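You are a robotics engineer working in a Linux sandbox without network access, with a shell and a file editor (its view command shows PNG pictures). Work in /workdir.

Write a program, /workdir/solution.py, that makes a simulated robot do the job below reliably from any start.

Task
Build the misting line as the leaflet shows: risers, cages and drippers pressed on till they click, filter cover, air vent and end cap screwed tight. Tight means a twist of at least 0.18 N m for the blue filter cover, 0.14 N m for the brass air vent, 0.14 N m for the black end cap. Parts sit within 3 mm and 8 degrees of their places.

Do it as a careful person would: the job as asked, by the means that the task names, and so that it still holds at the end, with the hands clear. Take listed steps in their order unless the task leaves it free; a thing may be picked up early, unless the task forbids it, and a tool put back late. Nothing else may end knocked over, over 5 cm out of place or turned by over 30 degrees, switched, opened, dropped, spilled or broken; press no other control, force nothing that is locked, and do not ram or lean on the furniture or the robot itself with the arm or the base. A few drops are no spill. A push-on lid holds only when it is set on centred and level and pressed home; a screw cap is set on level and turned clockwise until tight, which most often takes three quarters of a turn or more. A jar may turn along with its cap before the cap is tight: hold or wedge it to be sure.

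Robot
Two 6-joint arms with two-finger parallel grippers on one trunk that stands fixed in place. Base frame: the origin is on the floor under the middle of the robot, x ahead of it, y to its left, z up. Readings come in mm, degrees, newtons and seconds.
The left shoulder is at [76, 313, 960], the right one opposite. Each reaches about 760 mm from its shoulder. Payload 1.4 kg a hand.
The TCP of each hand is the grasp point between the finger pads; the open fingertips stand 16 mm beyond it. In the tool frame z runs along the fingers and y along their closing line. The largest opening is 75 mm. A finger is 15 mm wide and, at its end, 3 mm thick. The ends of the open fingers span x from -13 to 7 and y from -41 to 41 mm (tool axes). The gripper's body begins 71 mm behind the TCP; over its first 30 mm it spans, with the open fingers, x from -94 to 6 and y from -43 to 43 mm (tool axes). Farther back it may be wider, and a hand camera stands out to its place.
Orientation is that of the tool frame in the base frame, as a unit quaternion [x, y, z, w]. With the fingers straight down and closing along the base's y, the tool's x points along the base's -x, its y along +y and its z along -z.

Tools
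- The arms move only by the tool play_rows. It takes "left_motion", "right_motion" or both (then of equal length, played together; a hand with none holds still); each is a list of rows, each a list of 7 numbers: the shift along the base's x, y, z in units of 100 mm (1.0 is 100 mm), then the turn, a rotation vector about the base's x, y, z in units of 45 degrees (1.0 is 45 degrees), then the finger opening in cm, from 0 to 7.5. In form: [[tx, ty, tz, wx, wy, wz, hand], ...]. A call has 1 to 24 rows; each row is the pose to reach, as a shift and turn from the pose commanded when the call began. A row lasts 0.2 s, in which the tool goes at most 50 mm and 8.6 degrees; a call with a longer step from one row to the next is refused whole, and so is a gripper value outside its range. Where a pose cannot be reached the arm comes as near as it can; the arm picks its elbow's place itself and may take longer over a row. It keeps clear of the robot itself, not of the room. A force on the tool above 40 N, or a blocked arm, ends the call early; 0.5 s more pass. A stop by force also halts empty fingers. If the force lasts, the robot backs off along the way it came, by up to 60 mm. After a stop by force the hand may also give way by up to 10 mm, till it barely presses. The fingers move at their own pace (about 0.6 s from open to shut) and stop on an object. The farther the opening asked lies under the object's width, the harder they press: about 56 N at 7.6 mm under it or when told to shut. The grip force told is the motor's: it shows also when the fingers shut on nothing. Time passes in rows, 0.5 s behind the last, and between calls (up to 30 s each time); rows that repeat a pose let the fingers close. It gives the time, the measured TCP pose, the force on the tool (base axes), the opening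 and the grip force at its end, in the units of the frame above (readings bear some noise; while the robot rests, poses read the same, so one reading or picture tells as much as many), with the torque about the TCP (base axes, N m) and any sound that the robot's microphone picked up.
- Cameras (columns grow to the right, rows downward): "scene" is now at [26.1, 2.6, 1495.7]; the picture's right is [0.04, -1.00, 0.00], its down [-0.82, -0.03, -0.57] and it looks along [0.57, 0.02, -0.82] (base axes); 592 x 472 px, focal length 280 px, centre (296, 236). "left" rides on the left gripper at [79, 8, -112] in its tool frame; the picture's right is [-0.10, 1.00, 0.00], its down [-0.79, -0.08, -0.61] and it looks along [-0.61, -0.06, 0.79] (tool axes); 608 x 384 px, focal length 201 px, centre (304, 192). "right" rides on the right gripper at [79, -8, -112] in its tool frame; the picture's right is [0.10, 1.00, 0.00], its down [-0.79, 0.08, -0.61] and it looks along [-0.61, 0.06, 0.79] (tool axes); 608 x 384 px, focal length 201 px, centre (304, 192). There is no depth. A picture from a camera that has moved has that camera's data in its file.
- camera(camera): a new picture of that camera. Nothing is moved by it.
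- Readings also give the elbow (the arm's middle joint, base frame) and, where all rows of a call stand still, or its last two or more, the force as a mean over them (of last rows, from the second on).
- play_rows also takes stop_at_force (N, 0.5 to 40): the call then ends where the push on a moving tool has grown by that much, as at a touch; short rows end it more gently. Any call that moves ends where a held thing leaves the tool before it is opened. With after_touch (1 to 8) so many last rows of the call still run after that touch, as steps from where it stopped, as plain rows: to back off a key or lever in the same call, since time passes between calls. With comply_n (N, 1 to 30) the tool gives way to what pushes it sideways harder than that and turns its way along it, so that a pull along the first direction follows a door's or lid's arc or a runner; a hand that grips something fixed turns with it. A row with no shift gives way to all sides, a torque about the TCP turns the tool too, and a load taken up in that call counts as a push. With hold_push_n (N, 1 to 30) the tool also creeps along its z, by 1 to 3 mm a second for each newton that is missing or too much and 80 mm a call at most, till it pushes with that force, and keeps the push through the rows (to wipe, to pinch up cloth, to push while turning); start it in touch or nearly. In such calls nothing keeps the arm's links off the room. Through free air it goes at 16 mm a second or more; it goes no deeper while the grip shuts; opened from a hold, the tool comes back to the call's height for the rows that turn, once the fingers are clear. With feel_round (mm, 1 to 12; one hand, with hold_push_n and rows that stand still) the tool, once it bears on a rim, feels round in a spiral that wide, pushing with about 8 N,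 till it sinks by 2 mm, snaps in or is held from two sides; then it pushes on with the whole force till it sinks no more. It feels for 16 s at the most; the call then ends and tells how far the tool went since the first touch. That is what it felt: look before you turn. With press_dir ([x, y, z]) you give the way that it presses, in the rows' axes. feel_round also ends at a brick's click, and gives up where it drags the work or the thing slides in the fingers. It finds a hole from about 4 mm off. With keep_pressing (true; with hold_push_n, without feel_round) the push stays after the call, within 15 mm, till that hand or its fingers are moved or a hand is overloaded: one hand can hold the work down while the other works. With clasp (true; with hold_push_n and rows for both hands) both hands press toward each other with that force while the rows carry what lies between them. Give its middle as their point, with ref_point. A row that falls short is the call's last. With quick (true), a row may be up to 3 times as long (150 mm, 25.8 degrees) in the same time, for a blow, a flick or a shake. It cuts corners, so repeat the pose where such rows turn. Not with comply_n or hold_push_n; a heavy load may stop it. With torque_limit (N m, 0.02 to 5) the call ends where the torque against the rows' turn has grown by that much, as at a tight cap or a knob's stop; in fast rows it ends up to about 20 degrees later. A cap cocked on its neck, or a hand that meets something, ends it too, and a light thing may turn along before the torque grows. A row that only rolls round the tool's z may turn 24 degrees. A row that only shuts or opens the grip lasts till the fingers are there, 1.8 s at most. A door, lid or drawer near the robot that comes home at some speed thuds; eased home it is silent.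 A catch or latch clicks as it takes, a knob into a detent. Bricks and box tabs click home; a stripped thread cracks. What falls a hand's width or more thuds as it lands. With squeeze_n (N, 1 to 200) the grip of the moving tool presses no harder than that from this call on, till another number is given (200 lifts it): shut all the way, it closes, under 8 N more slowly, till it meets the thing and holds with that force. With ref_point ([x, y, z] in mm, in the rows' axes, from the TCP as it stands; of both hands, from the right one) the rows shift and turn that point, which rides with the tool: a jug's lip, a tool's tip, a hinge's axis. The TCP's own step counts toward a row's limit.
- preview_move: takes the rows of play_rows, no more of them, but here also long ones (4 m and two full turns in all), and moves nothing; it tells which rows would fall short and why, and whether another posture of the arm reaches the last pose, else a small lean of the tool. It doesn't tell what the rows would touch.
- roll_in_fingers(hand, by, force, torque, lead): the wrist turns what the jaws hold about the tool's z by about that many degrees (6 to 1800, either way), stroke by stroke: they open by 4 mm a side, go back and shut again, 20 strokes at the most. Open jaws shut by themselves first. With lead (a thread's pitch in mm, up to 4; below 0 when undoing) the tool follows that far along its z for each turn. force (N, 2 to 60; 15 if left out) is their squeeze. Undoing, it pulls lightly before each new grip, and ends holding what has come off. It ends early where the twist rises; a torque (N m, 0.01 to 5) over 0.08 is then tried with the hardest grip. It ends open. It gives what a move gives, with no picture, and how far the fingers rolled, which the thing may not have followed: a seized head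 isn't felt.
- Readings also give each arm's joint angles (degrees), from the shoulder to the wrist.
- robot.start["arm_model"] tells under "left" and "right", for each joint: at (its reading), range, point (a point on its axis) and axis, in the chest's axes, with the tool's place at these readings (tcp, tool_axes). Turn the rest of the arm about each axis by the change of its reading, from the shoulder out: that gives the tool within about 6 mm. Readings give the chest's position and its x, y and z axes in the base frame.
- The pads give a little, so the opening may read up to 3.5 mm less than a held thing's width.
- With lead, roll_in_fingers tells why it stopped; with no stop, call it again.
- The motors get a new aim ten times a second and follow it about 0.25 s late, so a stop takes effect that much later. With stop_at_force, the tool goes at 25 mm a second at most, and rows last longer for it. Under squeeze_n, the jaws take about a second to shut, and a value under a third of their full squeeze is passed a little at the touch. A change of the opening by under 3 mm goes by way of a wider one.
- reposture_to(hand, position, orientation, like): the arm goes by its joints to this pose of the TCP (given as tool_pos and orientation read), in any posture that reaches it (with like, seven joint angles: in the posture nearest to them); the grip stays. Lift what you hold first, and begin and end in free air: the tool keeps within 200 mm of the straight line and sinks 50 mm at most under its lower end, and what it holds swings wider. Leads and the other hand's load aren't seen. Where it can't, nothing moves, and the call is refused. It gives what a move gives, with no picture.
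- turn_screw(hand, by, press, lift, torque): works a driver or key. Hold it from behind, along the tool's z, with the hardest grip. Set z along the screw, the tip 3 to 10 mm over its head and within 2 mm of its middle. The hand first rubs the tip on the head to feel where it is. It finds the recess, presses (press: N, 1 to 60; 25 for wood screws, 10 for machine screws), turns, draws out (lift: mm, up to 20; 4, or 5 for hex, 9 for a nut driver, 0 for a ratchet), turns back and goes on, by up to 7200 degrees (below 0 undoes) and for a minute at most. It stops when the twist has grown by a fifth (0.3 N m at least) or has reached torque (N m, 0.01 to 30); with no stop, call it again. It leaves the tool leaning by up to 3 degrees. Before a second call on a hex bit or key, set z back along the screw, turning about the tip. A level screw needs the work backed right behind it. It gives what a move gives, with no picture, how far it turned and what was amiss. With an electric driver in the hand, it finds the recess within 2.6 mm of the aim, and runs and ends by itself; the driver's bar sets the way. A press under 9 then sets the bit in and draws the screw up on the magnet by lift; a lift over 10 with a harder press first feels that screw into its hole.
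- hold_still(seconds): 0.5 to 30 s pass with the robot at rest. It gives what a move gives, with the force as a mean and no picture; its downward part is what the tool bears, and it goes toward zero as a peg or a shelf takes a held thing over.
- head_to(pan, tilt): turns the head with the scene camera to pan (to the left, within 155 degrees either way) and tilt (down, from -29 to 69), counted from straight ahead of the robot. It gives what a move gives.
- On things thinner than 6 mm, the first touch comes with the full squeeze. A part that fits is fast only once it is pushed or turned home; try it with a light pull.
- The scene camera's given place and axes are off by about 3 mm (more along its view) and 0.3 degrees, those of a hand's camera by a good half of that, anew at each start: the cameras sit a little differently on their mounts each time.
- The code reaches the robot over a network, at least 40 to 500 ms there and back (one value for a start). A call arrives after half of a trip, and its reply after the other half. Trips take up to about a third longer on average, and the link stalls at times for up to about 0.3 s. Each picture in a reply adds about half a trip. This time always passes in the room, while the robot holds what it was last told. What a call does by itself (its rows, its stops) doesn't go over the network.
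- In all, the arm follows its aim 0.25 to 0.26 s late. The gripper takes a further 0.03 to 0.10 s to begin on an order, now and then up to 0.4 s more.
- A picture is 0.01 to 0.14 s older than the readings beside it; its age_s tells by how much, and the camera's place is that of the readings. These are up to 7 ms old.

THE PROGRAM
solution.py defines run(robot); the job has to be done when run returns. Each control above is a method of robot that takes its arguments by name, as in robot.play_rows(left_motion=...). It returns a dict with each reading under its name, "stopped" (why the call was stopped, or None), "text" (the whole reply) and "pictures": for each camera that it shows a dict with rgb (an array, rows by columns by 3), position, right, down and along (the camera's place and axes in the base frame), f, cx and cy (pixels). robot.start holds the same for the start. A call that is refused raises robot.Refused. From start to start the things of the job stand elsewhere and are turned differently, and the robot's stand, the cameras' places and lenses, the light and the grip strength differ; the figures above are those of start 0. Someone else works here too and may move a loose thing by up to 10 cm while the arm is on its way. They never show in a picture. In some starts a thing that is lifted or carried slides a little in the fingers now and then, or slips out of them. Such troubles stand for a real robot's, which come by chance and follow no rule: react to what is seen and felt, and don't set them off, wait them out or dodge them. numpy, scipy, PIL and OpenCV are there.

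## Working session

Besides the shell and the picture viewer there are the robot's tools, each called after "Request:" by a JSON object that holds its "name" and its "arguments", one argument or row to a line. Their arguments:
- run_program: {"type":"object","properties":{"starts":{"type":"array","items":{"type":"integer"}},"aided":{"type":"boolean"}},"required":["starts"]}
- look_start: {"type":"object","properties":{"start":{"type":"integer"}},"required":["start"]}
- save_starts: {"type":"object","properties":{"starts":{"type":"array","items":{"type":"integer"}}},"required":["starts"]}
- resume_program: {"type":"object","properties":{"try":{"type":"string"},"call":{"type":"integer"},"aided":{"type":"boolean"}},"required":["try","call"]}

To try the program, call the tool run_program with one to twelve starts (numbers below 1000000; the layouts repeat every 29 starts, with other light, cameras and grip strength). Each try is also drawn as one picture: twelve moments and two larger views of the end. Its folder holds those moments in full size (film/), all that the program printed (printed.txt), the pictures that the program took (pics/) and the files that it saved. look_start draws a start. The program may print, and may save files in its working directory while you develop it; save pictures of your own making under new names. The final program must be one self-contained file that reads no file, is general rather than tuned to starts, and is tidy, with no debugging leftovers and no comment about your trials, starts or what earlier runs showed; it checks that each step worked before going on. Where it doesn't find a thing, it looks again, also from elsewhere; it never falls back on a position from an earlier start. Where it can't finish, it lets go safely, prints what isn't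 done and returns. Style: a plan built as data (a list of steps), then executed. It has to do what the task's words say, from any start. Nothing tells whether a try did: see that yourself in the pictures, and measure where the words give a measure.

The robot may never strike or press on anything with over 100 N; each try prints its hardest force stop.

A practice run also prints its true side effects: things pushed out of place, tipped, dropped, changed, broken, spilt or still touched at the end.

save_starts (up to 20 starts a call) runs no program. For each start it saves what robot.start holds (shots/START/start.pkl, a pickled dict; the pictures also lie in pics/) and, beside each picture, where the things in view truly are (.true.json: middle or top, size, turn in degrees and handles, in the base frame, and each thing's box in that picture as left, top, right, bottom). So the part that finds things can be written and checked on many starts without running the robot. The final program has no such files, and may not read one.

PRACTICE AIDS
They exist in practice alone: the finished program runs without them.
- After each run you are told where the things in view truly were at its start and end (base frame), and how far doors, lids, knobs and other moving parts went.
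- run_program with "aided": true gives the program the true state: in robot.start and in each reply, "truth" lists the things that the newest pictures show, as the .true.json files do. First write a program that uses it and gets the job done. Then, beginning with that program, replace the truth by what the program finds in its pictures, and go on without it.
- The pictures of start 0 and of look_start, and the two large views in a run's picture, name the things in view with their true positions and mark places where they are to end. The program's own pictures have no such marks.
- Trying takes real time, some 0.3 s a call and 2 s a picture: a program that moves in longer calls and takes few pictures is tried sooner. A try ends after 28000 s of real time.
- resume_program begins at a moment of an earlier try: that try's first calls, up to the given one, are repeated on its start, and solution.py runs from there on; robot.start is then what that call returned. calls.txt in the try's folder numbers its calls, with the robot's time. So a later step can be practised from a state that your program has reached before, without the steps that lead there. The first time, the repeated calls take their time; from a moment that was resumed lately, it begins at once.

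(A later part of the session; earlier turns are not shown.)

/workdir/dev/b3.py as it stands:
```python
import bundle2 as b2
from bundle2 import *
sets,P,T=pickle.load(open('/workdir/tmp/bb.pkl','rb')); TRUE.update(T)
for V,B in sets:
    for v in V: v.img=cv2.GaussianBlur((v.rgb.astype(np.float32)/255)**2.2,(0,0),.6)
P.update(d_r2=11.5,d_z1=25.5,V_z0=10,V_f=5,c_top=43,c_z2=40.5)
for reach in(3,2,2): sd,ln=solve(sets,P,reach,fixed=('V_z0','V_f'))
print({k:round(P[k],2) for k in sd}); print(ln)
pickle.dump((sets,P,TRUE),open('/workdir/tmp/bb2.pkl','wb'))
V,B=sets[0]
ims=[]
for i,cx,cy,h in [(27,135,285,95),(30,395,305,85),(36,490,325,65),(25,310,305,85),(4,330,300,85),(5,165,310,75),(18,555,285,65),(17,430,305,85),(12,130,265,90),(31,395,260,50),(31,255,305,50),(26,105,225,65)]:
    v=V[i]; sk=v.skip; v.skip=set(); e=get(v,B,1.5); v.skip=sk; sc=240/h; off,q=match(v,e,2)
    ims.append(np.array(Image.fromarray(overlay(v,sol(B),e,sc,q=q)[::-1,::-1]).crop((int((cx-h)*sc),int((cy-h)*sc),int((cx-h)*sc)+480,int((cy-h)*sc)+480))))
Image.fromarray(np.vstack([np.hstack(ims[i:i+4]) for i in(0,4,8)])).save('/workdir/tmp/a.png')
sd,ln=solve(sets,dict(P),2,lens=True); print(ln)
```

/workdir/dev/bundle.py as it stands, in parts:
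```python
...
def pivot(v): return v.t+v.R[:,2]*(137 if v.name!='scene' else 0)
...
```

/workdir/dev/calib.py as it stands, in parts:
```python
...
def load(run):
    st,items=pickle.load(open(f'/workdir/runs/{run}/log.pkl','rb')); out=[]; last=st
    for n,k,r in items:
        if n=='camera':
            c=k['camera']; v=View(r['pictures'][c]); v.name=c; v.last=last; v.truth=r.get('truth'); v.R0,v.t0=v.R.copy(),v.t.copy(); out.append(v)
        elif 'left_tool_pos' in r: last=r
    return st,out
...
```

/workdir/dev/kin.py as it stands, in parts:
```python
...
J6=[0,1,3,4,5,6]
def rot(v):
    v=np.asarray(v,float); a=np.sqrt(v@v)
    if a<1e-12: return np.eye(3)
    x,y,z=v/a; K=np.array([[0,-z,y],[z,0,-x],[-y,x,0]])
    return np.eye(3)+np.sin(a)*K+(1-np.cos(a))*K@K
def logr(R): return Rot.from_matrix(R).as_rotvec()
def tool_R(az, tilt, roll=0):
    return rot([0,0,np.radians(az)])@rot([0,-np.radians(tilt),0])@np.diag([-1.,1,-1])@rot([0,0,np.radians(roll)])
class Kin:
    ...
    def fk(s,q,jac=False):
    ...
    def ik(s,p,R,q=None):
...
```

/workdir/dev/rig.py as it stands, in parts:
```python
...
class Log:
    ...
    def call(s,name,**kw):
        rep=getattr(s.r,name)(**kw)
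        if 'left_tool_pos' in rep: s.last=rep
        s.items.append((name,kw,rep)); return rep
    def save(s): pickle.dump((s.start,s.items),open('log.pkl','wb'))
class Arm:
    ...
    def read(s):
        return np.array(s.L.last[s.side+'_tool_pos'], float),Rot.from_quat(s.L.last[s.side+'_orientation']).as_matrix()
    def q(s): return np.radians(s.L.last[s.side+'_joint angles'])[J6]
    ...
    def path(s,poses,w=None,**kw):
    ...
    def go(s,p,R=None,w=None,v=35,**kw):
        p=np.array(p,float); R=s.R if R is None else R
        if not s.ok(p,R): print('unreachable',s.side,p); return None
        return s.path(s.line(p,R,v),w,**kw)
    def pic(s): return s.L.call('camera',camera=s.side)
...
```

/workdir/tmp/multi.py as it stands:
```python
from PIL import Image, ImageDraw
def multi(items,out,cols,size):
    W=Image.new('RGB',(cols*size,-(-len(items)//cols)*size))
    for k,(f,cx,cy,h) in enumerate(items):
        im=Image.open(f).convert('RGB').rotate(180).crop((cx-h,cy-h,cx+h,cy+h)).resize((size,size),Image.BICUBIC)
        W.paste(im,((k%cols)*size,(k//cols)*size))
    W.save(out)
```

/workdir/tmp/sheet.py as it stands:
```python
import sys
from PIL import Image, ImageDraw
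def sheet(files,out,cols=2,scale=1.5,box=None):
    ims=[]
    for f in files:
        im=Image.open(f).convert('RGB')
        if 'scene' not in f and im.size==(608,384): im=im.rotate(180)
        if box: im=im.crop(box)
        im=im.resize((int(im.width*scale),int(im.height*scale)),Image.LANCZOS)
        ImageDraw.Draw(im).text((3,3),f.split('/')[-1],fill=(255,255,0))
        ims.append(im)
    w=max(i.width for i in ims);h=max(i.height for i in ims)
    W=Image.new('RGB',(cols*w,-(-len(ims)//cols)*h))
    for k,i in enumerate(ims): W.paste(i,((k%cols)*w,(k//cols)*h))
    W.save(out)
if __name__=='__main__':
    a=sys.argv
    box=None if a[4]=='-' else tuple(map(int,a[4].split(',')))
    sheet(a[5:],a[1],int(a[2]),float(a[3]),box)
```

View /workdir/tmp/a.png

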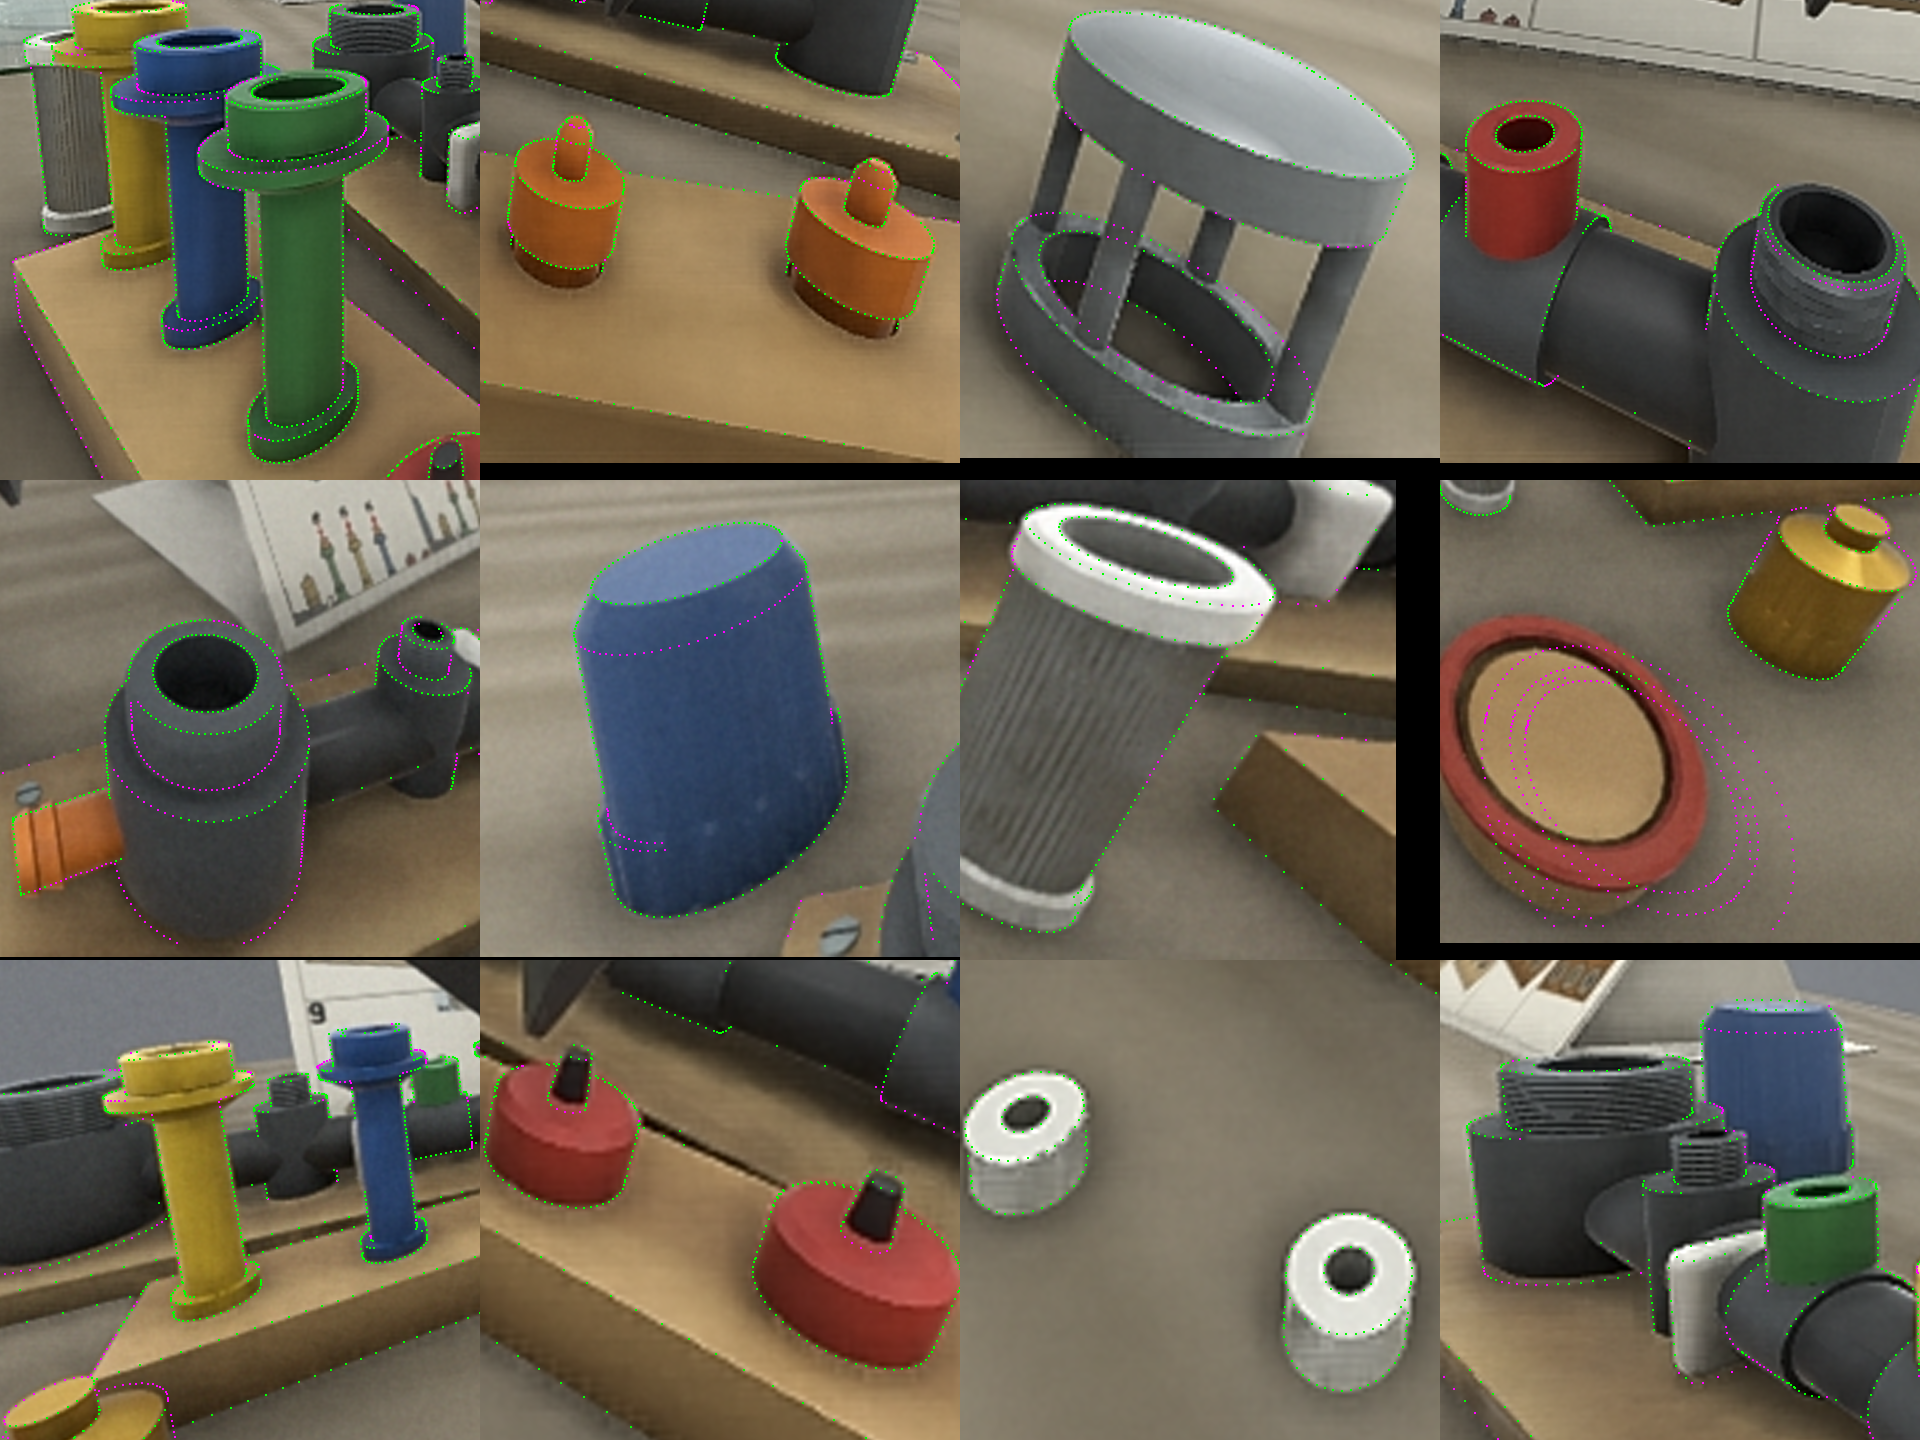

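```bash
cd /workdir/dev
cat > kfit.py <<'E'
from bundle2 import *
from scipy.optimize import least_squares
sets,P,T=pickle.load(open('/workdir/tmp/bb2.pkl','rb'))
def gravity(K,q):
    p,R,J,Pj=K.fk(q,True); A=J[3:].T
    masses=[(2,(Pj[1]+Pj[2])/2,1.3),(3,(Pj[2]+Pj[3])/2,1.0),(4,Pj[4],.4),(5,Pj[5],.35),(6,p+R@[-35,0,-95],.75)]
    return np.array([sum(m*9.81e-3*A[i]@np.cross(c-Pj[i],[0,0,-1]) for n,c,m in masses if i<n) for i in range(6)])
for (V,B),run in zip(sets,('005_start6','005_start22')):
    st,_=pickle.load(open(f'/workdir/runs/{run}/log.pkl','rb'))
    for side in('left','right'):
        K=Kin(st,side); vs=[v for v in V if v.name==side]
        Q=np.array([np.radians(v.last[side+'_joint angles'])[J6] for v in vs]); dq=np.diff(Q,axis=0,prepend=Q[:1]); G=np.array([gravity(K,q) for q in Q])
        F=np.array([K.fk(q,True)[2].T@np.r_[np.array(v.last[side+'_force'])/1000,v.last[side+'_torque']] for q,v in zip(Q,vs)])
        def res(x,mode,raw=False):
            out=[]
            for i,v in enumerate(vs):
                p,R,J,_=K.fk(Q[i],True); d=x[:6].copy()
                if 'g' in mode: d+=x[12:18]*G[i]*.1
                if 'b' in mode: d+=x[18:24]*np.sign(dq[i])*.3
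                if 'c' in mode: d+=x[24:30]*(Q[i]-Q.mean(0))
                p1,R1=K.fk(Q[i]+np.radians(d))
                if 'B' in mode: Rb=rot(np.radians(x[33:36])); p1=Rb@(p1-K.pt[0])+K.pt[0]+x[30:33]; R1=Rb@R1
                c=R.T@(v.t0-p); Rc=R.T@v.R0
                Rp=R1@rot(np.radians(x[9:12]))@Rc; tp=p1+R1@(c+x[6:9]+(x[36:39] if 'T' in mode else 0))
                if 'T' in mode: Qt=rot(np.radians(x[39:42])); Rp=R1@Qt@rot(np.radians(x[9:12]))@Rc; tp=p1+R1@(Qt@(c+x[6:9])+x[36:39])
                out.append(np.r_[pivot(v)-(tp+Rp[:,2]*137),np.degrees(logr(v.R@Rp.T))*3])
            if raw: return np.array(out)
            return np.r_[np.ravel(out),x*np.r_[[.1]*6,[.3]*3,[3]*3,[.1]*30]]
        for mode in('','g','b','gb','gbB','gbT','gbTB','gbc'):
            x=least_squares(res,np.zeros(42),args=(mode,),loss='soft_l1').x; r=res(x,mode,True)
            print(run[-2:],side,mode.ljust(5),'rms',np.sqrt((r**2).mean(0)).round(2),'off',x[:6].round(1),'cam',x[6:12].round(1),*(['g',x[12:18].round(1),'b',(x[18:24]*.3).round(2)] if mode in('gb','gbT') else []),*([x[36:].round(1)] if mode=='gbT' else []))
E
python3 kfit.py
```

```text
t6 left       rms [0.71 1.   0.44 0.48 0.73 0.38] off [ 0.2  0.7 -0.4  0.2  0.7  3.6] cam [ 1.4  1.1 -3.3  0.   0.1 -0. ]
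t6 left g     rms [0.71 1.02 0.36 0.48 0.38 0.37] off [0.2 0.  0.1 0.1 0.8 3.6] cam [ 1.6  1.1 -1.4  0.1  0.1 -0. ]
t6 left b     rms [0.73 0.7  0.42 0.48 0.75 0.29] off [ 0.3  0.6 -0.3  0.3  0.8  3.7] cam [ 0.9  1.8 -3.2  0.1 -0.  -0. ]
t6 left gb    rms [0.68 0.7  0.34 0.43 0.4  0.3 ] off [ 0.3 -0.1  0.2  0.1  0.8  3.7] cam [ 1.1  1.8 -1.   0.1  0.  -0. ] g [ 0.   0.4 -0.9  5.6 -1.1  0. ] b [-0.07 -0.    0.03  0.11 -0.11 -0.03]
t6 left gbB   rms [0.17 0.45 0.16 0.17 0.22 0.24] off [ 0.2  0.4 -0.4  0.2  0.7  3.9] cam [ 0.9 -0.3 -0.9 -0.   0.2  0. ]
t6 left gbT   rms [0.67 0.67 0.34 0.44 0.42 0.3 ] off [ 0.3 -0.1  0.2  0.1  1.   1.8] cam [ 0.1  0.  -0.1 -0.   0.  -0. ] g [ 0.   0.4 -1.   5.6 -1.1  0. ] b [-0.08 -0.01  0.02  0.1  -0.1  -0.03] [ 1.2  0.1 -1.   0.2  0.1 -1.9]
t6 left gbTB  rms [0.17 0.41 0.15 0.22 0.21 0.24] off [ 0.2  0.3 -0.3  0.   0.7  2.5] cam [ 0.2 -0.1 -0.1 -0.   0.   0. ]
t6 left gbc   rms [0.64 0.68 0.29 0.4  0.39 0.27] off [ 0.3  0.9 -0.1  0.1  0.8  3.7] cam [ 1.2  1.7 -1.2  0.1  0.1 -0. ]
t6 right       rms [1.41 2.99 1.9  0.4  0.56 0.5 ] off [ 0.3  2.1 -2.5  4.4  1.3 -1.1] cam [-7.4 -5.7 -1.7  0.1  0.   0.1]
t6 right g     rms [1.32 2.92 1.78 0.42 0.48 0.5 ] off [ 0.3  0.5 -0.2  4.5  1.5 -1.1] cam [-6.  -5.5  0.1 -0.1 -0.   0.1]
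t6 right b     rms [1.47 2.65 1.48 0.51 0.67 0.49] off [ 0.5  2.5 -3.2  4.9  1.5 -0.9] cam [-5.9 -7.5 -1.5 -0.  -0.1  0.1]
t6 right gb    rms [1.35 2.55 1.54 0.36 0.51 0.49] off [ 0.5  0.  -0.5  4.7  1.7 -0.9] cam [-5.5 -7.3  0.7 -0.2 -0.   0.1] g [ 0.   1.8 -5.   6.7 -1.  -0. ] b [-0.11 -0.03  0.14  0.06 -0.03 -0.03]
t6 right gbB   rms [0.42 0.5  0.27 0.19 0.22 0.19] off [ 0.2  0.2 -0.6  3.8  1.2 -0.7] cam [-0.7 -1.5 -4.1 -0.2 -0.   0. ]
t6 right gbT   rms [1.26 2.52 1.58 0.37 0.52 0.51] off [ 0.7 -0.1 -0.3  4.9  2.3 -2.1] cam [-0.6 -0.5  0.1  0.  -0.   0. ] g [ 0.   1.9 -5.3  7.4 -0.4 -0. ] b [-0.12 -0.05  0.13  0.05 -0.05 -0.02] [-6.1 -5.2  1.  -0.7 -0.3  1.4]
t6 right gbTB  rms [0.34 0.51 0.28 0.19 0.21 0.19] off [ 0.2  0.2 -0.5  3.8  1.6 -0.6] cam [-0.1 -0.1 -0.4 -0.  -0.  -0. ]
t6 right gbc   rms [0.67 1.02 1.3  0.47 0.49 0.78] off [ 0.4  0.1 -2.4  4.5  1.5 -1. ] cam [-4.9 -6.9 -0.1 -0.1  0.1  0.1]
22 left       rms [0.57 1.42 0.45 0.43 0.6  0.35] off [-0.   1.1 -1.1  1.1  0.2  1.1] cam [ 2.   0.9 -2.3 -0.1  0.  -0. ]
22 left g     rms [0.49 1.46 0.39 0.4  0.24 0.34] off [-0.   0.6 -0.9  1.   0.2  1.1] cam [ 2.   1.  -0.5 -0.   0.1 -0. ]
22 left b     rms [0.51 1.05 0.42 0.44 0.57 0.3 ] off [ 0.1  1.1 -1.1  1.2  0.3  1.3] cam [ 1.8  1.8 -2.1  0.1 -0.1 -0. ]
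22 left gb    rms [0.43 1.05 0.37 0.35 0.25 0.31] off [ 0.1  0.4 -0.8  1.   0.3  1.3] cam [ 1.7  1.9 -0.3  0.  -0.  -0. ] g [-0.   0.3 -0.3  4.3 -0.5  0. ] b [-0.11 -0.02  0.01  0.04 -0.09 -0.01]
22 left gbB   rms [0.29 0.67 0.17 0.22 0.18 0.22] off [ 0.1  0.3 -0.6  1.1  0.1  1.4] cam [ 1.9  1.1 -0.8  0.   0.1 -0. ]
22 left gbT   rms [0.44 1.03 0.37 0.36 0.26 0.31] off [ 0.1  0.4 -0.7  1.   0.4  0.3] cam [ 0.2  0.1 -0.   0.   0.  -0. ] g [ 0.   0.3 -0.3  4.4 -0.5  0. ] b [-0.11 -0.02  0.01  0.04 -0.09 -0.01] [ 1.6  1.  -0.3  0.1 -0.  -1. ]
22 left gbTB  rms [0.29 0.66 0.17 0.23 0.18 0.22] off [ 0.1  0.3 -0.6  1.   0.2  0.6] cam [ 0.2  0.  -0.1 -0.   0.   0. ]
22 left gbc   rms [0.34 0.82 0.34 0.37 0.27 0.34] off [ 0.1  0.8 -1.2  1.   0.3  1.3] cam [ 1.8  1.9 -0.4  0.  -0.  -0. ]
22 right       rms [1.08 2.44 1.5  0.51 0.59 0.54] off [-0.2  1.4 -1.5  3.2 -0.4 -0.9] cam [-5.6 -4.1  0.3  0.1 -0.1  0.1]
22 right g     rms [0.97 2.4  1.35 0.52 0.43 0.55] off [-0.2 -0.   0.4  3.2 -0.2 -0.8] cam [-4.5 -4.2  2.1 -0.1 -0.1  0.1]
22 right b     rms [0.9  2.19 1.25 0.53 0.61 0.46] off [-0.1  1.5 -1.8  3.5 -0.3 -0.7] cam [-5.1 -5.7  0.3  0.  -0.1  0.1]
22 right gb    rms [0.81 2.07 1.16 0.46 0.42 0.47] off [-0.  -0.4  0.3  3.4 -0.1 -0.7] cam [-4.2 -5.9  2.4 -0.1 -0.1  0.1] g [-0.   1.4 -4.4  5.7 -2.6  0. ] b [-0.11 -0.06  0.06  0.07 -0.07 -0.09]
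22 right gbB   rms [0.41 0.4  0.19 0.1  0.19 0.21] off [-0.1  0.4 -0.3  2.6 -0.7 -0.5] cam [-0.6 -0.3 -1.  -0.1  0.   0. ]
22 right gbT   rms [0.75 2.03 1.17 0.45 0.42 0.48] off [ 0.1 -0.5  0.5  3.8  0.3 -1.9] cam [-0.6 -0.5  0.3  0.  -0.   0. ] g [-0.   1.5 -4.6  6.2 -1.2  0. ] b [-0.12 -0.07  0.06  0.06 -0.09 -0.09] [-5.5 -4.7  2.6 -0.4 -0.5  1.4]
22 right gbTB  rms [0.37 0.4  0.19 0.12 0.18 0.21] off [-0.1  0.4 -0.2  2.5 -0.3 -0.1] cam [-0.   0.  -0.1 -0.   0.  -0. ]
22 right gbc   rms [0.71 0.96 1.02 0.53 0.44 0.61] off [-0.  -0.3 -0.8  3.2 -0.2 -0.7] cam [-3.3 -5.6  1.8 -0.   0.1  0.1]
```

```bash
cd /workdir
cat > solution.py <<'E'
import sys; sys.path.insert(0,'/workdir/dev')
from rig import *
def run(robot):
    G=Log(robot); L,R=Arm(G,'left'),Arm(G,'right')
    L.go([330,400,1000],tool_R(0,15)); R.go([330,-400,1000],tool_R(0,15))
    G.call('head_to',pan=0,tilt=52)
    for A,y in((L,400),(R,-400)):
        A.go([520,y,1150],tool_R(0,80))
        for w in(7.5,6,4.5,3,1.5,0):
            A.path([(A.p,A.R)]*4,w); A.pic()
        A.go([330,y,1000],tool_R(0,15),w=7.5)
    for az,w,pr,azr,t in [(0,7.5,[350,-130,940],80,45),(0,0,[350,-130,940],80,45),(0,7.5,[330,-80,1020],85,55),(-50,7.5,[400,-130,940],70,45),(-80,7.5,[400,-120,1000],80,45),(-80,2,[400,-120,1000],80,45),(30,7.5,[330,-120,960],85,45)]:
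        L.go([400,90,900],tool_R(az,20),w=w); R.go(pr,tool_R(azr,t)); L.path([(L.p,L.R)]*2); R.pic(); L.pic(); G.call('camera',camera='scene')
    L.go([330,400,1000],tool_R(0,15),w=7.5); R.go([450,-200,950],tool_R(15,30))
    p0=np.array([610,-100,870.]); R0=tool_R(20,43); R.go(p0,R0)
    def show(tag):
        p,Q=R.read(); qc,_=R.k.ik(R.p,R.R,R.q())
        print(tag,(R.p-p0).round(1),(p-p0).round(1),np.degrees(logr(Q@R0.T)).round(2),np.degrees(R.q()-qc).round(2),G.last['right_force'],G.last['t'])
    show('start')
    for ax in range(3):
        for d in (1,2,3,4,6,8,7,6,5,4,3,2,1,0,-1,-2,0):
            R.go(p0+np.eye(3)[ax]*d); show('step')
    for k in range(3):
        R.go(p0+[20,20*(k-1),30]); R.go(p0); show('back')
        R.path([(R.p,R.R)]*10); show('wait')
        q0,_=R.k.ik(p0,R0,R.q())
        R.path([R.k.fk(q0+np.radians([1,1,1,1,1,1])*.9*(1-i/12)*(-1)**i) for i in range(13)]); show('dither')
    G.save()
E
```

```text
(no output)
```

Request:
{"name": "run_program", "arguments": {
  "starts": [6]
}}

```text
start 6: the program ran to its end; ended at 158 s after 139 calls; force stops 0; side effects: none; picture: runs/006_start6/film.png
truly, at the start (base frame, mm): orange nozzle middle [490.0, -109.0, 768.0], turned -71.0 degrees; white spinner middle [445.0, 76.0, 745.0], turned -121.0 degrees; orange nozzle middle [504.0, -149.0, 768.0], turned -71.0 degrees; white spinner middle [405.0, 146.0, 745.0], turned -112.0 degrees; orange nozzle middle [517.0, -190.0, 768.0], turned -71.0 degrees; white spinner middle [463.0, 28.0, 745.0], turned -55.0 degrees; filter screen middle [525.0, 232.0, 775.0], turned -82.0 degrees; rubber seal middle [421.0, 232.0, 758.0], turned -93.0 degrees; green riser middle [537.0, 71.0, 790.0], turned -84.0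 degrees; grey cage middle [430.0, -251.0, 761.0], turned -85.0 degrees; yellow riser middle [528.0, 160.0, 790.0], turned -84.0 degrees; grey cage middle [590.0, -237.0, 761.0], turned -92.0 degrees; blue riser middle [533.0, 116.0, 790.0], turned -84.0 degrees; grey cage middle [660.0, -304.0, 761.0], turned -71.0 degrees; red dripper middle [542.0, 26.0, 764.0], turned -84.0 degrees; red dripper middle [546.0, -19.0, 764.0], turned -84.0 degrees
truly, at the end (base frame, mm): orange nozzle middle [490.0, -109.0, 768.0], turned -71.0 degrees; white spinner middle [445.0, 76.0, 745.0], turned -121.0 degrees; orange nozzle middle [504.0, -149.0, 768.0], turned -71.0 degrees; white spinner middle [405.0, 146.0, 745.0], turned -112.0 degrees; white spinner middle [463.0, 28.0, 745.0], turned -55.0 degrees; filter screen middle [525.0, 232.0, 775.0], turned -82.0 degrees; rubber seal middle [421.0, 232.0, 758.0], turned -93.0 degrees; green riser middle [537.0, 71.0, 790.0], turned -84.0 degrees; grey cage middle [430.0, -251.0, 761.0], turned -85.0 degrees; yellow riser middle [528.0, 160.0, 790.0], turned -84.0 degrees; grey cage middle [590.0, -237.0, 761.0], turned -92.0 degrees; blue riser middle [533.0, 116.0, 790.0], turned -84.0 degrees; grey cage middle [660.0, -304.0, 761.0], turned -71.0 degrees; red dripper middle [542.0, 26.0, 764.0], turned -84.0 degrees; red dripper middle [546.0, -19.0, 764.0], turned -84.0 degrees; blue filter cover middle [706.0, 321.0, 779.0], turned -119.0 degrees
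.6 -1. ] [-0.29  0.56 -0.02] [ 0.09  0.61  0.35 -0.35  0.31  0.11] [-0.9, -0.1, -1.4] 122.3
step [0. 0. 8.] [-0.9 -0.2  1.1] [-0.23  0.46 -0.13] [-0.01  0.53  0.4  -0.33  0.21  0.11] [1.0, 0.4, -1.6] 123.2
step [0. 0. 7.] [-1.3  0.7  1. ] [-0.28  0.45 -0.03] [ 0.19  0.57  0.17 -0.24  0.21  0.11] [-2.3, -1.2, -0.8] 124.2
step [0. 0. 6.] [-0.5 -0.2  1.4] [-0.22  0.35 -0.14] [-0.01  0.41  0.04 -0.05  0.21  0.11] [0.3, 1.0, -0.1] 125.1
step [0. 0. 5.] [-0.4 -0.3  1.4] [-0.22  0.35 -0.14] [-0.01  0.45 -0.08  0.03  0.21  0.11] [1.2, 1.0, 0.1] 126.0
step [0. 0. 4.] [-1.1  0.1 -0.3] [-0.22  0.35 -0.14] [ 0.09  0.28  0.2  -0.08  0.21  0.11] [-1.2, -1.1, 0.2] 126.9
step [0. 0. 3.] [-0.7 -0.2  0.1] [-0.19  0.21 -0.13] [-0.01  0.22  0.08  0.    0.21  0.11] [0.8, 0.2, -0.5] 127.8
step [0. 0. 2.] [-0.6  0.2 -0.1] [-0.19  0.21 -0.13] [ 0.09  0.15  0.16 -0.11  0.21  0.11] [1.4, 0.9, -0.7] 128.8
step [0. 0. 1.] [-0.9 -0.1 -1.8] [-0.19  0.21 -0.13] [ 0.09  0.09  0.34 -0.23  0.21  0.11] [1.3, 1.2, -0.3] 129.7
step [0. 0. 0.] [-1.   0.2 -2.3] [-0.19  0.21 -0.13] [ 0.09  0.12  0.23 -0.05  0.21  0.11] [-1.2, -1.2, -0.4] 130.6
step [ 0.  0. -1.] [-0.4 -0.1 -1.3] [-0.13  0.11 -0.24] [-0.01 -0.05  0.11  0.04  0.21  0.11] [0.3, 0.2, -0.7] 131.5
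step [ 0.  0. -2.] [-0.8  0.1 -2.8] [-0.13  0.11 -0.24] [ 0.09 -0.12  0.3  -0.18  0.21  0.11] [0.6, -0.6, -1.6] 132.4
step [0. 0. 0.] [-0.6 -0.9 -2.1] [-0.13  0.11 -0.24] [-0.01  0.02  0.43 -0.35  0.21  0.11] [1.5, 0.5, -0.9] 133.3
back [0. 0. 0.] [-1.  -0.8 -5.4] [-0.21  0.46  0.12] [-0.11  0.52  0.23 -0.15 -0.09 -0.19] [2.2, 0.8, 0.7] 135.7
wait [0. 0. 0.] [-0.9 -0.9 -6.3] [-0.21  0.46  0.12] [-0.11  0.52  0.33 -0.25 -0.09 -0.19] [1.5, 0.5, -1.0] 138.4
dither [-0. -0. -0.] [ 0.2 -0.1  1. ] [-0.12 -0.04  0.13] [-0.01 -0.08 -0.07  0.15  0.01 -0.19] [-0.2, -0.3, -0.6] 141.7
back [0. 0. 0.] [ 0.3 -1.5 -5.8] [-0.34  0.55  0.09] [-0.21  0.82 -0.47  0.35 -0.09 -0.29] [3.3, 0.4, -0.2] 143.9
wait [0. 0. 0.] [ 0.2 -1.5 -6.2] [-0.47  0.68  0.03] [-0.21  0.82 -0.47  0.35 -0.09 -0.29] [1.6, 0.0, 0.4] 146.7
dither [-0. -0. -0.] [-1.   0.  -1.6] [-0.06  0.23  0.17] [-0.01  0.02  0.23 -0.05 -0.09 -0.19] [-0.1, 0.0, 1.0] 150.0
back [0. 0. 0.] [-1.9  1.4 -4.8] [-0.15  0.58 -0.08] [0.19 0.42 0.02 0.15 0.11 0.21] [3.0, 2.1, 0.5] 152.2
wait [0. 0. 0.] [-2.   1.4 -5.2] [-0.28  0.71 -0.13] [0.19 0.52 0.03 0.15 0.21 0.21] [1.7, 0.7, -0.1] 155.0
dither [-0. -0. -0.] [ 0.   1.  -1.2] [ 0.   -0.13  0.16] [ 0.09  0.02  0.33 -0.45  0.01  0.01] [-2.0, -1.5, 0.4] 158.3
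```

```bash
cd /workdir; head -38 runs/006_start6/printed.txt | cut -c1-130; P=runs/006_start6/pics;  python3 tmp/sheet.py tmp/a.png 3 1.05 - $(ls $P/*_right.png | sed -n 8,14p) $(ls $P/*_right.png | sed -n '4p;7p')
```

```text
start [0. 0. 0.] [-0.8 -1.5  4.4] [ 0.23 -0.09 -0.11] [-0.21 -0.78  0.53  0.05 -0.09  0.11] [-4.8, -1.7, 0.1] 86.4
step [1. 0. 0.] [ 0.3 -1.   3.7] [ 0.18 -0.2  -0.26] [-0.07 -0.61  0.33  0.08  0.04  0.14] [-2.7, -0.7, -0.3] 87.3
step [2. 0. 0.] [ 1.8 -0.8  3.7] [ 0.25 -0.19 -0.12] [-0.13 -0.54  0.25  0.09  0.06  0.17] [-2.2, -0.2, -0.4] 88.3
step [3. 0. 0.] [ 2.9 -0.5  3.1] [ 0.17 -0.1  -0.26] [-0.09 -0.37 -0.04  0.21  0.09  0.19] [-0.8, -0.9, 0.0] 89.2
step [4. 0. 0.] [ 2.9 -0.5  3.2] [ 0.17 -0.1  -0.26] [-0.05 -0.61  0.38  0.03  0.12  0.22] [-0.7, -0.7, 0.5] 90.1
step [6. 0. 0.] [ 6.4 -0.3  3.6] [ 0.18 -0.2  -0.26] [-0.08 -0.38  0.03  0.15  0.07  0.18] [-1.3, 0.6, -0.8] 91.0
step [8. 0. 0.] [7.7 0.3 3.6] [ 0.18 -0.2  -0.26] [ 0.   -0.46  0.18  0.07  0.12  0.23] [-0.5, 0.0, 0.1] 91.9
step [7. 0. 0.] [7.8 0.2 3.4] [ 0.18 -0.2  -0.26] [-0.04 -0.22 -0.25  0.16  0.09  0.21] [-1.0, -0.8, 0.6] 92.8
step [6. 0. 0.] [6.9 0.2 2.5] [ 0.17 -0.1  -0.26] [-0.08 -0.08 -0.47  0.35  0.07  0.18] [1.2, 1.2, 0.0] 93.8
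step [5. 0. 0.] [ 5.3 -0.3 -0.3] [-0.04  0.23 -0.19] [-0.01  0.26 -0.39  0.34  0.04  0.15] [1.3, -0.2, -0.4] 94.7
step [4. 0. 0.] [ 3.8 -0.6 -2.7] [-0.09  0.48 -0.19] [-0.05  0.39 -0.32  0.42  0.01  0.12] [1.4, 0.1, -0.6] 95.6
step [3. 0. 0.] [ 3.7 -0.7 -3. ] [-0.09  0.48 -0.19] [-0.09  0.63 -0.74  0.61 -0.01  0.09] [1.0, 0.9, -0.2] 96.5
step [2. 0. 0.] [ 2.3 -1.1 -3.3] [-0.22  0.61 -0.25] [-0.13  0.56 -0.55  0.59 -0.04  0.07] [2.2, 1.2, 0.1] 97.4
step [1. 0. 0.] [ 0.9 -1.1 -4.2] [-0.17  0.73 -0.09] [-0.17  0.59 -0.47  0.47  0.04  0.14] [0.4, 1.3, 1.3] 98.4
step [0. 0. 0.] [ 0.8 -1.1 -4.4] [-0.17  0.73 -0.09] [-0.21  0.82 -0.87  0.65 -0.09  0.01] [1.3, -0.2, -0.3] 99.3
step [-1.  0.  0.] [-1.2 -1.3 -4.4] [-0.17  0.73 -0.09] [-0.14  0.64 -0.48  0.53 -0.02  0.08] [2.3, 0.4, -1.4] 100.2
step [-2.  0.  0.] [-1.9 -1.1 -4.5] [-0.17  0.73 -0.09] [-0.18  0.77 -0.58  0.51 -0.04  0.05] [3.8, 1.7, -0.4] 101.1
step [0. 0. 0.] [-1.9 -1.6 -5.5] [-0.17  0.73 -0.09] [-0.11  0.32  0.23  0.15 -0.09  0.01] [-1.4, -0.5, -1.6] 102.0
step [0. 1. 0.] [-0.1 -0.7 -2. ] [-0.07  0.38 -0.2 ] [-0.21  0.23 -0.12  0.29 -0.06  0.03] [-1.0, -0.8, -1.3] 102.9
step [0. 2. 0.] [ 0.1  1.1 -1.7] [-0.07  0.12 -0.09] [-0.12  0.15  0.13 -0.08  0.07 -0.05] [2.6, -0.2, 0.2] 103.9
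step [0. 3. 0.] [-0.4  2.1 -1.9] [-0.13  0.22  0.02] [-0.13  0.07  0.28 -0.15 -0.11 -0.12] [0.3, 0.5, 0.3] 104.8
step [0. 4. 0.] [-1.   3.2 -1.9] [-0.13  0.22  0.02] [-0.13 -0.02  0.43 -0.21 -0.08 -0.1 ] [-0.6, -1.3, 0.2] 105.7
step [0. 6. 0.] [-0.8  5.7 -1. ] [-0.02 -0.02  0.17] [-0.04 -0.19  0.54 -0.35 -0.03 -0.16] [-0.8, -0.4, 0.7] 106.7
step [0. 8. 0.] [0.1 6.9 0.9] [ 0.03 -0.27  0.17] [-0.16 -0.37  0.45 -0.39 -0.07 -0.21] [-1.6, -1.1, -0.3] 107.6
step [0. 7. 0.] [0.3 6.5 1.2] [ 0.03 -0.27  0.17] [-0.05 -0.28  0.3  -0.32 -0.1  -0.13] [-0.3, -0.2, -0.6] 108.5
step [0. 6. 0.] [0.8 6.  1.3] [ 0.07 -0.27  0.07] [-0.04 -0.19  0.14 -0.25 -0.03 -0.16] [0.5, 0.5, 0.8] 109.4
step [0. 5. 0.] [0.5 4.6 0.7] [-0.   -0.24 -0.1 ] [-0.04 -0.11  0.19 -0.28  0.05 -0.08] [0.9, 1.1, -0.7] 110.3
step [0. 4. 0.] [0.5 4.2 0.3] [-0.   -0.24 -0.1 ] [-0.03 -0.02  0.03 -0.21  0.12 -0.  ] [0.9, 1.0, -0.3] 111.2
step [0. 3. 0.] [-0.5  4.2 -1.7] [-0.04 -0.03 -0.08] [ 0.17  0.06  0.18 -0.35  0.19  0.08] [0.5, 0.8, 0.1] 112.2
step [0. 2. 0.] [-0.3  3.3 -2. ] [-0.13  0.11 -0.24] [ 0.18  0.15  0.13 -0.28  0.26  0.15] [1.1, 0.7, -0.5] 113.1
step [0. 1. 0.] [-1.   1.9 -3.9] [-0.19  0.21 -0.13] [ 0.09  0.24  0.27 -0.31  0.24  0.23] [1.6, -0.3, -0.3] 114.0
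step [0. 0. 0.] [-0.7  0.9 -3.9] [-0.16  0.25 -0.25] [ 0.19  0.32  0.12 -0.24  0.31  0.21] [0.2, 0.4, -0.2] 114.9
step [ 0. -1.  0.] [-0.5 -0.1 -3.8] [-0.16  0.25 -0.25] [ 0.1   0.4  -0.02 -0.18  0.38  0.29] [0.6, 0.1, -0.2] 115.9
step [ 0. -2.  0.] [-0.1 -0.9 -3.8] [-0.16  0.25 -0.25] [ 0.11  0.49 -0.07 -0.11  0.35  0.27] [1.0, -0.3, -0.3] 116.8
step [0. 0. 0.] [-0.5 -0.1 -4.2] [-0.19  0.21 -0.13] [-0.01  0.32  0.22 -0.25  0.21  0.11] [0.8, 0.1, -0.1] 117.7
step [0. 0. 1.] [-1.   0.3 -4.2] [-0.22  0.35 -0.14] [ 0.09  0.38  0.35 -0.33  0.21  0.11] [-0.3, -0.1, -0.8] 118.6
step [0. 0. 2.] [-0.8  0.  -3.8] [-0.22  0.35 -0.14] [ 0.09  0.45  0.47 -0.52  0.21  0.11] [0.6, -0.4, 0.1] 119.5
step [0. 0. 3.] [-1.3 -0.2 -3.6] [-0.23  0.46 -0.13] [ 0.09  0.41  0.58 -0.5   0.21  0.11] [0.2, 0.2, -0.4] 120.5
```

View /workdir/tmp/a.png

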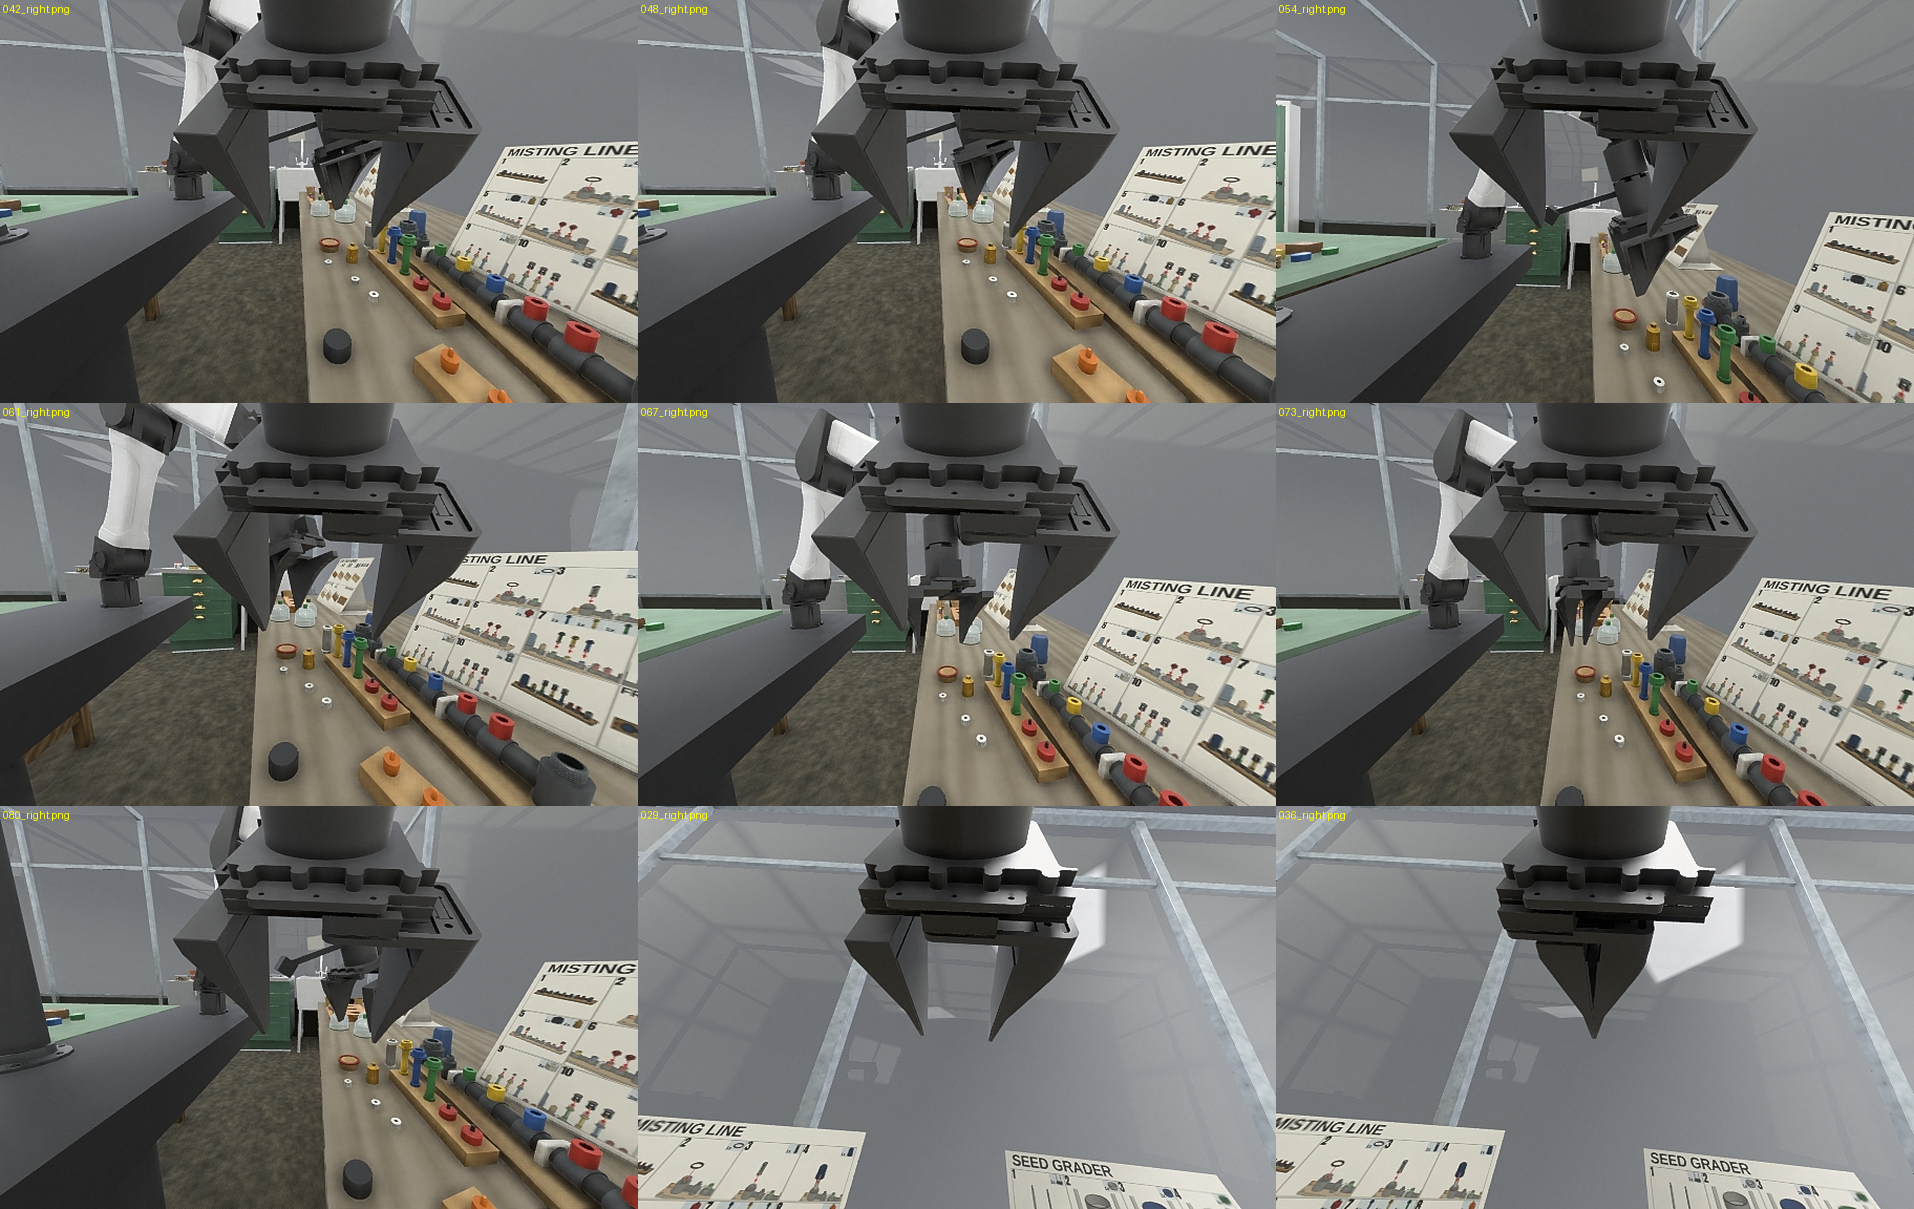

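```bash
cd /workdir; python3 - <<'E'
import sys; sys.path.insert(0,'/workdir/tmp')
from multi import *
P='/workdir/runs/006_start6/pics/'
multi([(P+'054_right.png',325,205,85),(P+'048_right.png',322,150,60),(P+'080_right.png',305,165,60),(P+'067_right.png',300,185,60),(P+'036_right.png',305,150,90),(P+'029_right.png',305,150,115)],'/workdir/tmp/a.png',3,640)
E
```

```text
(no output)
```

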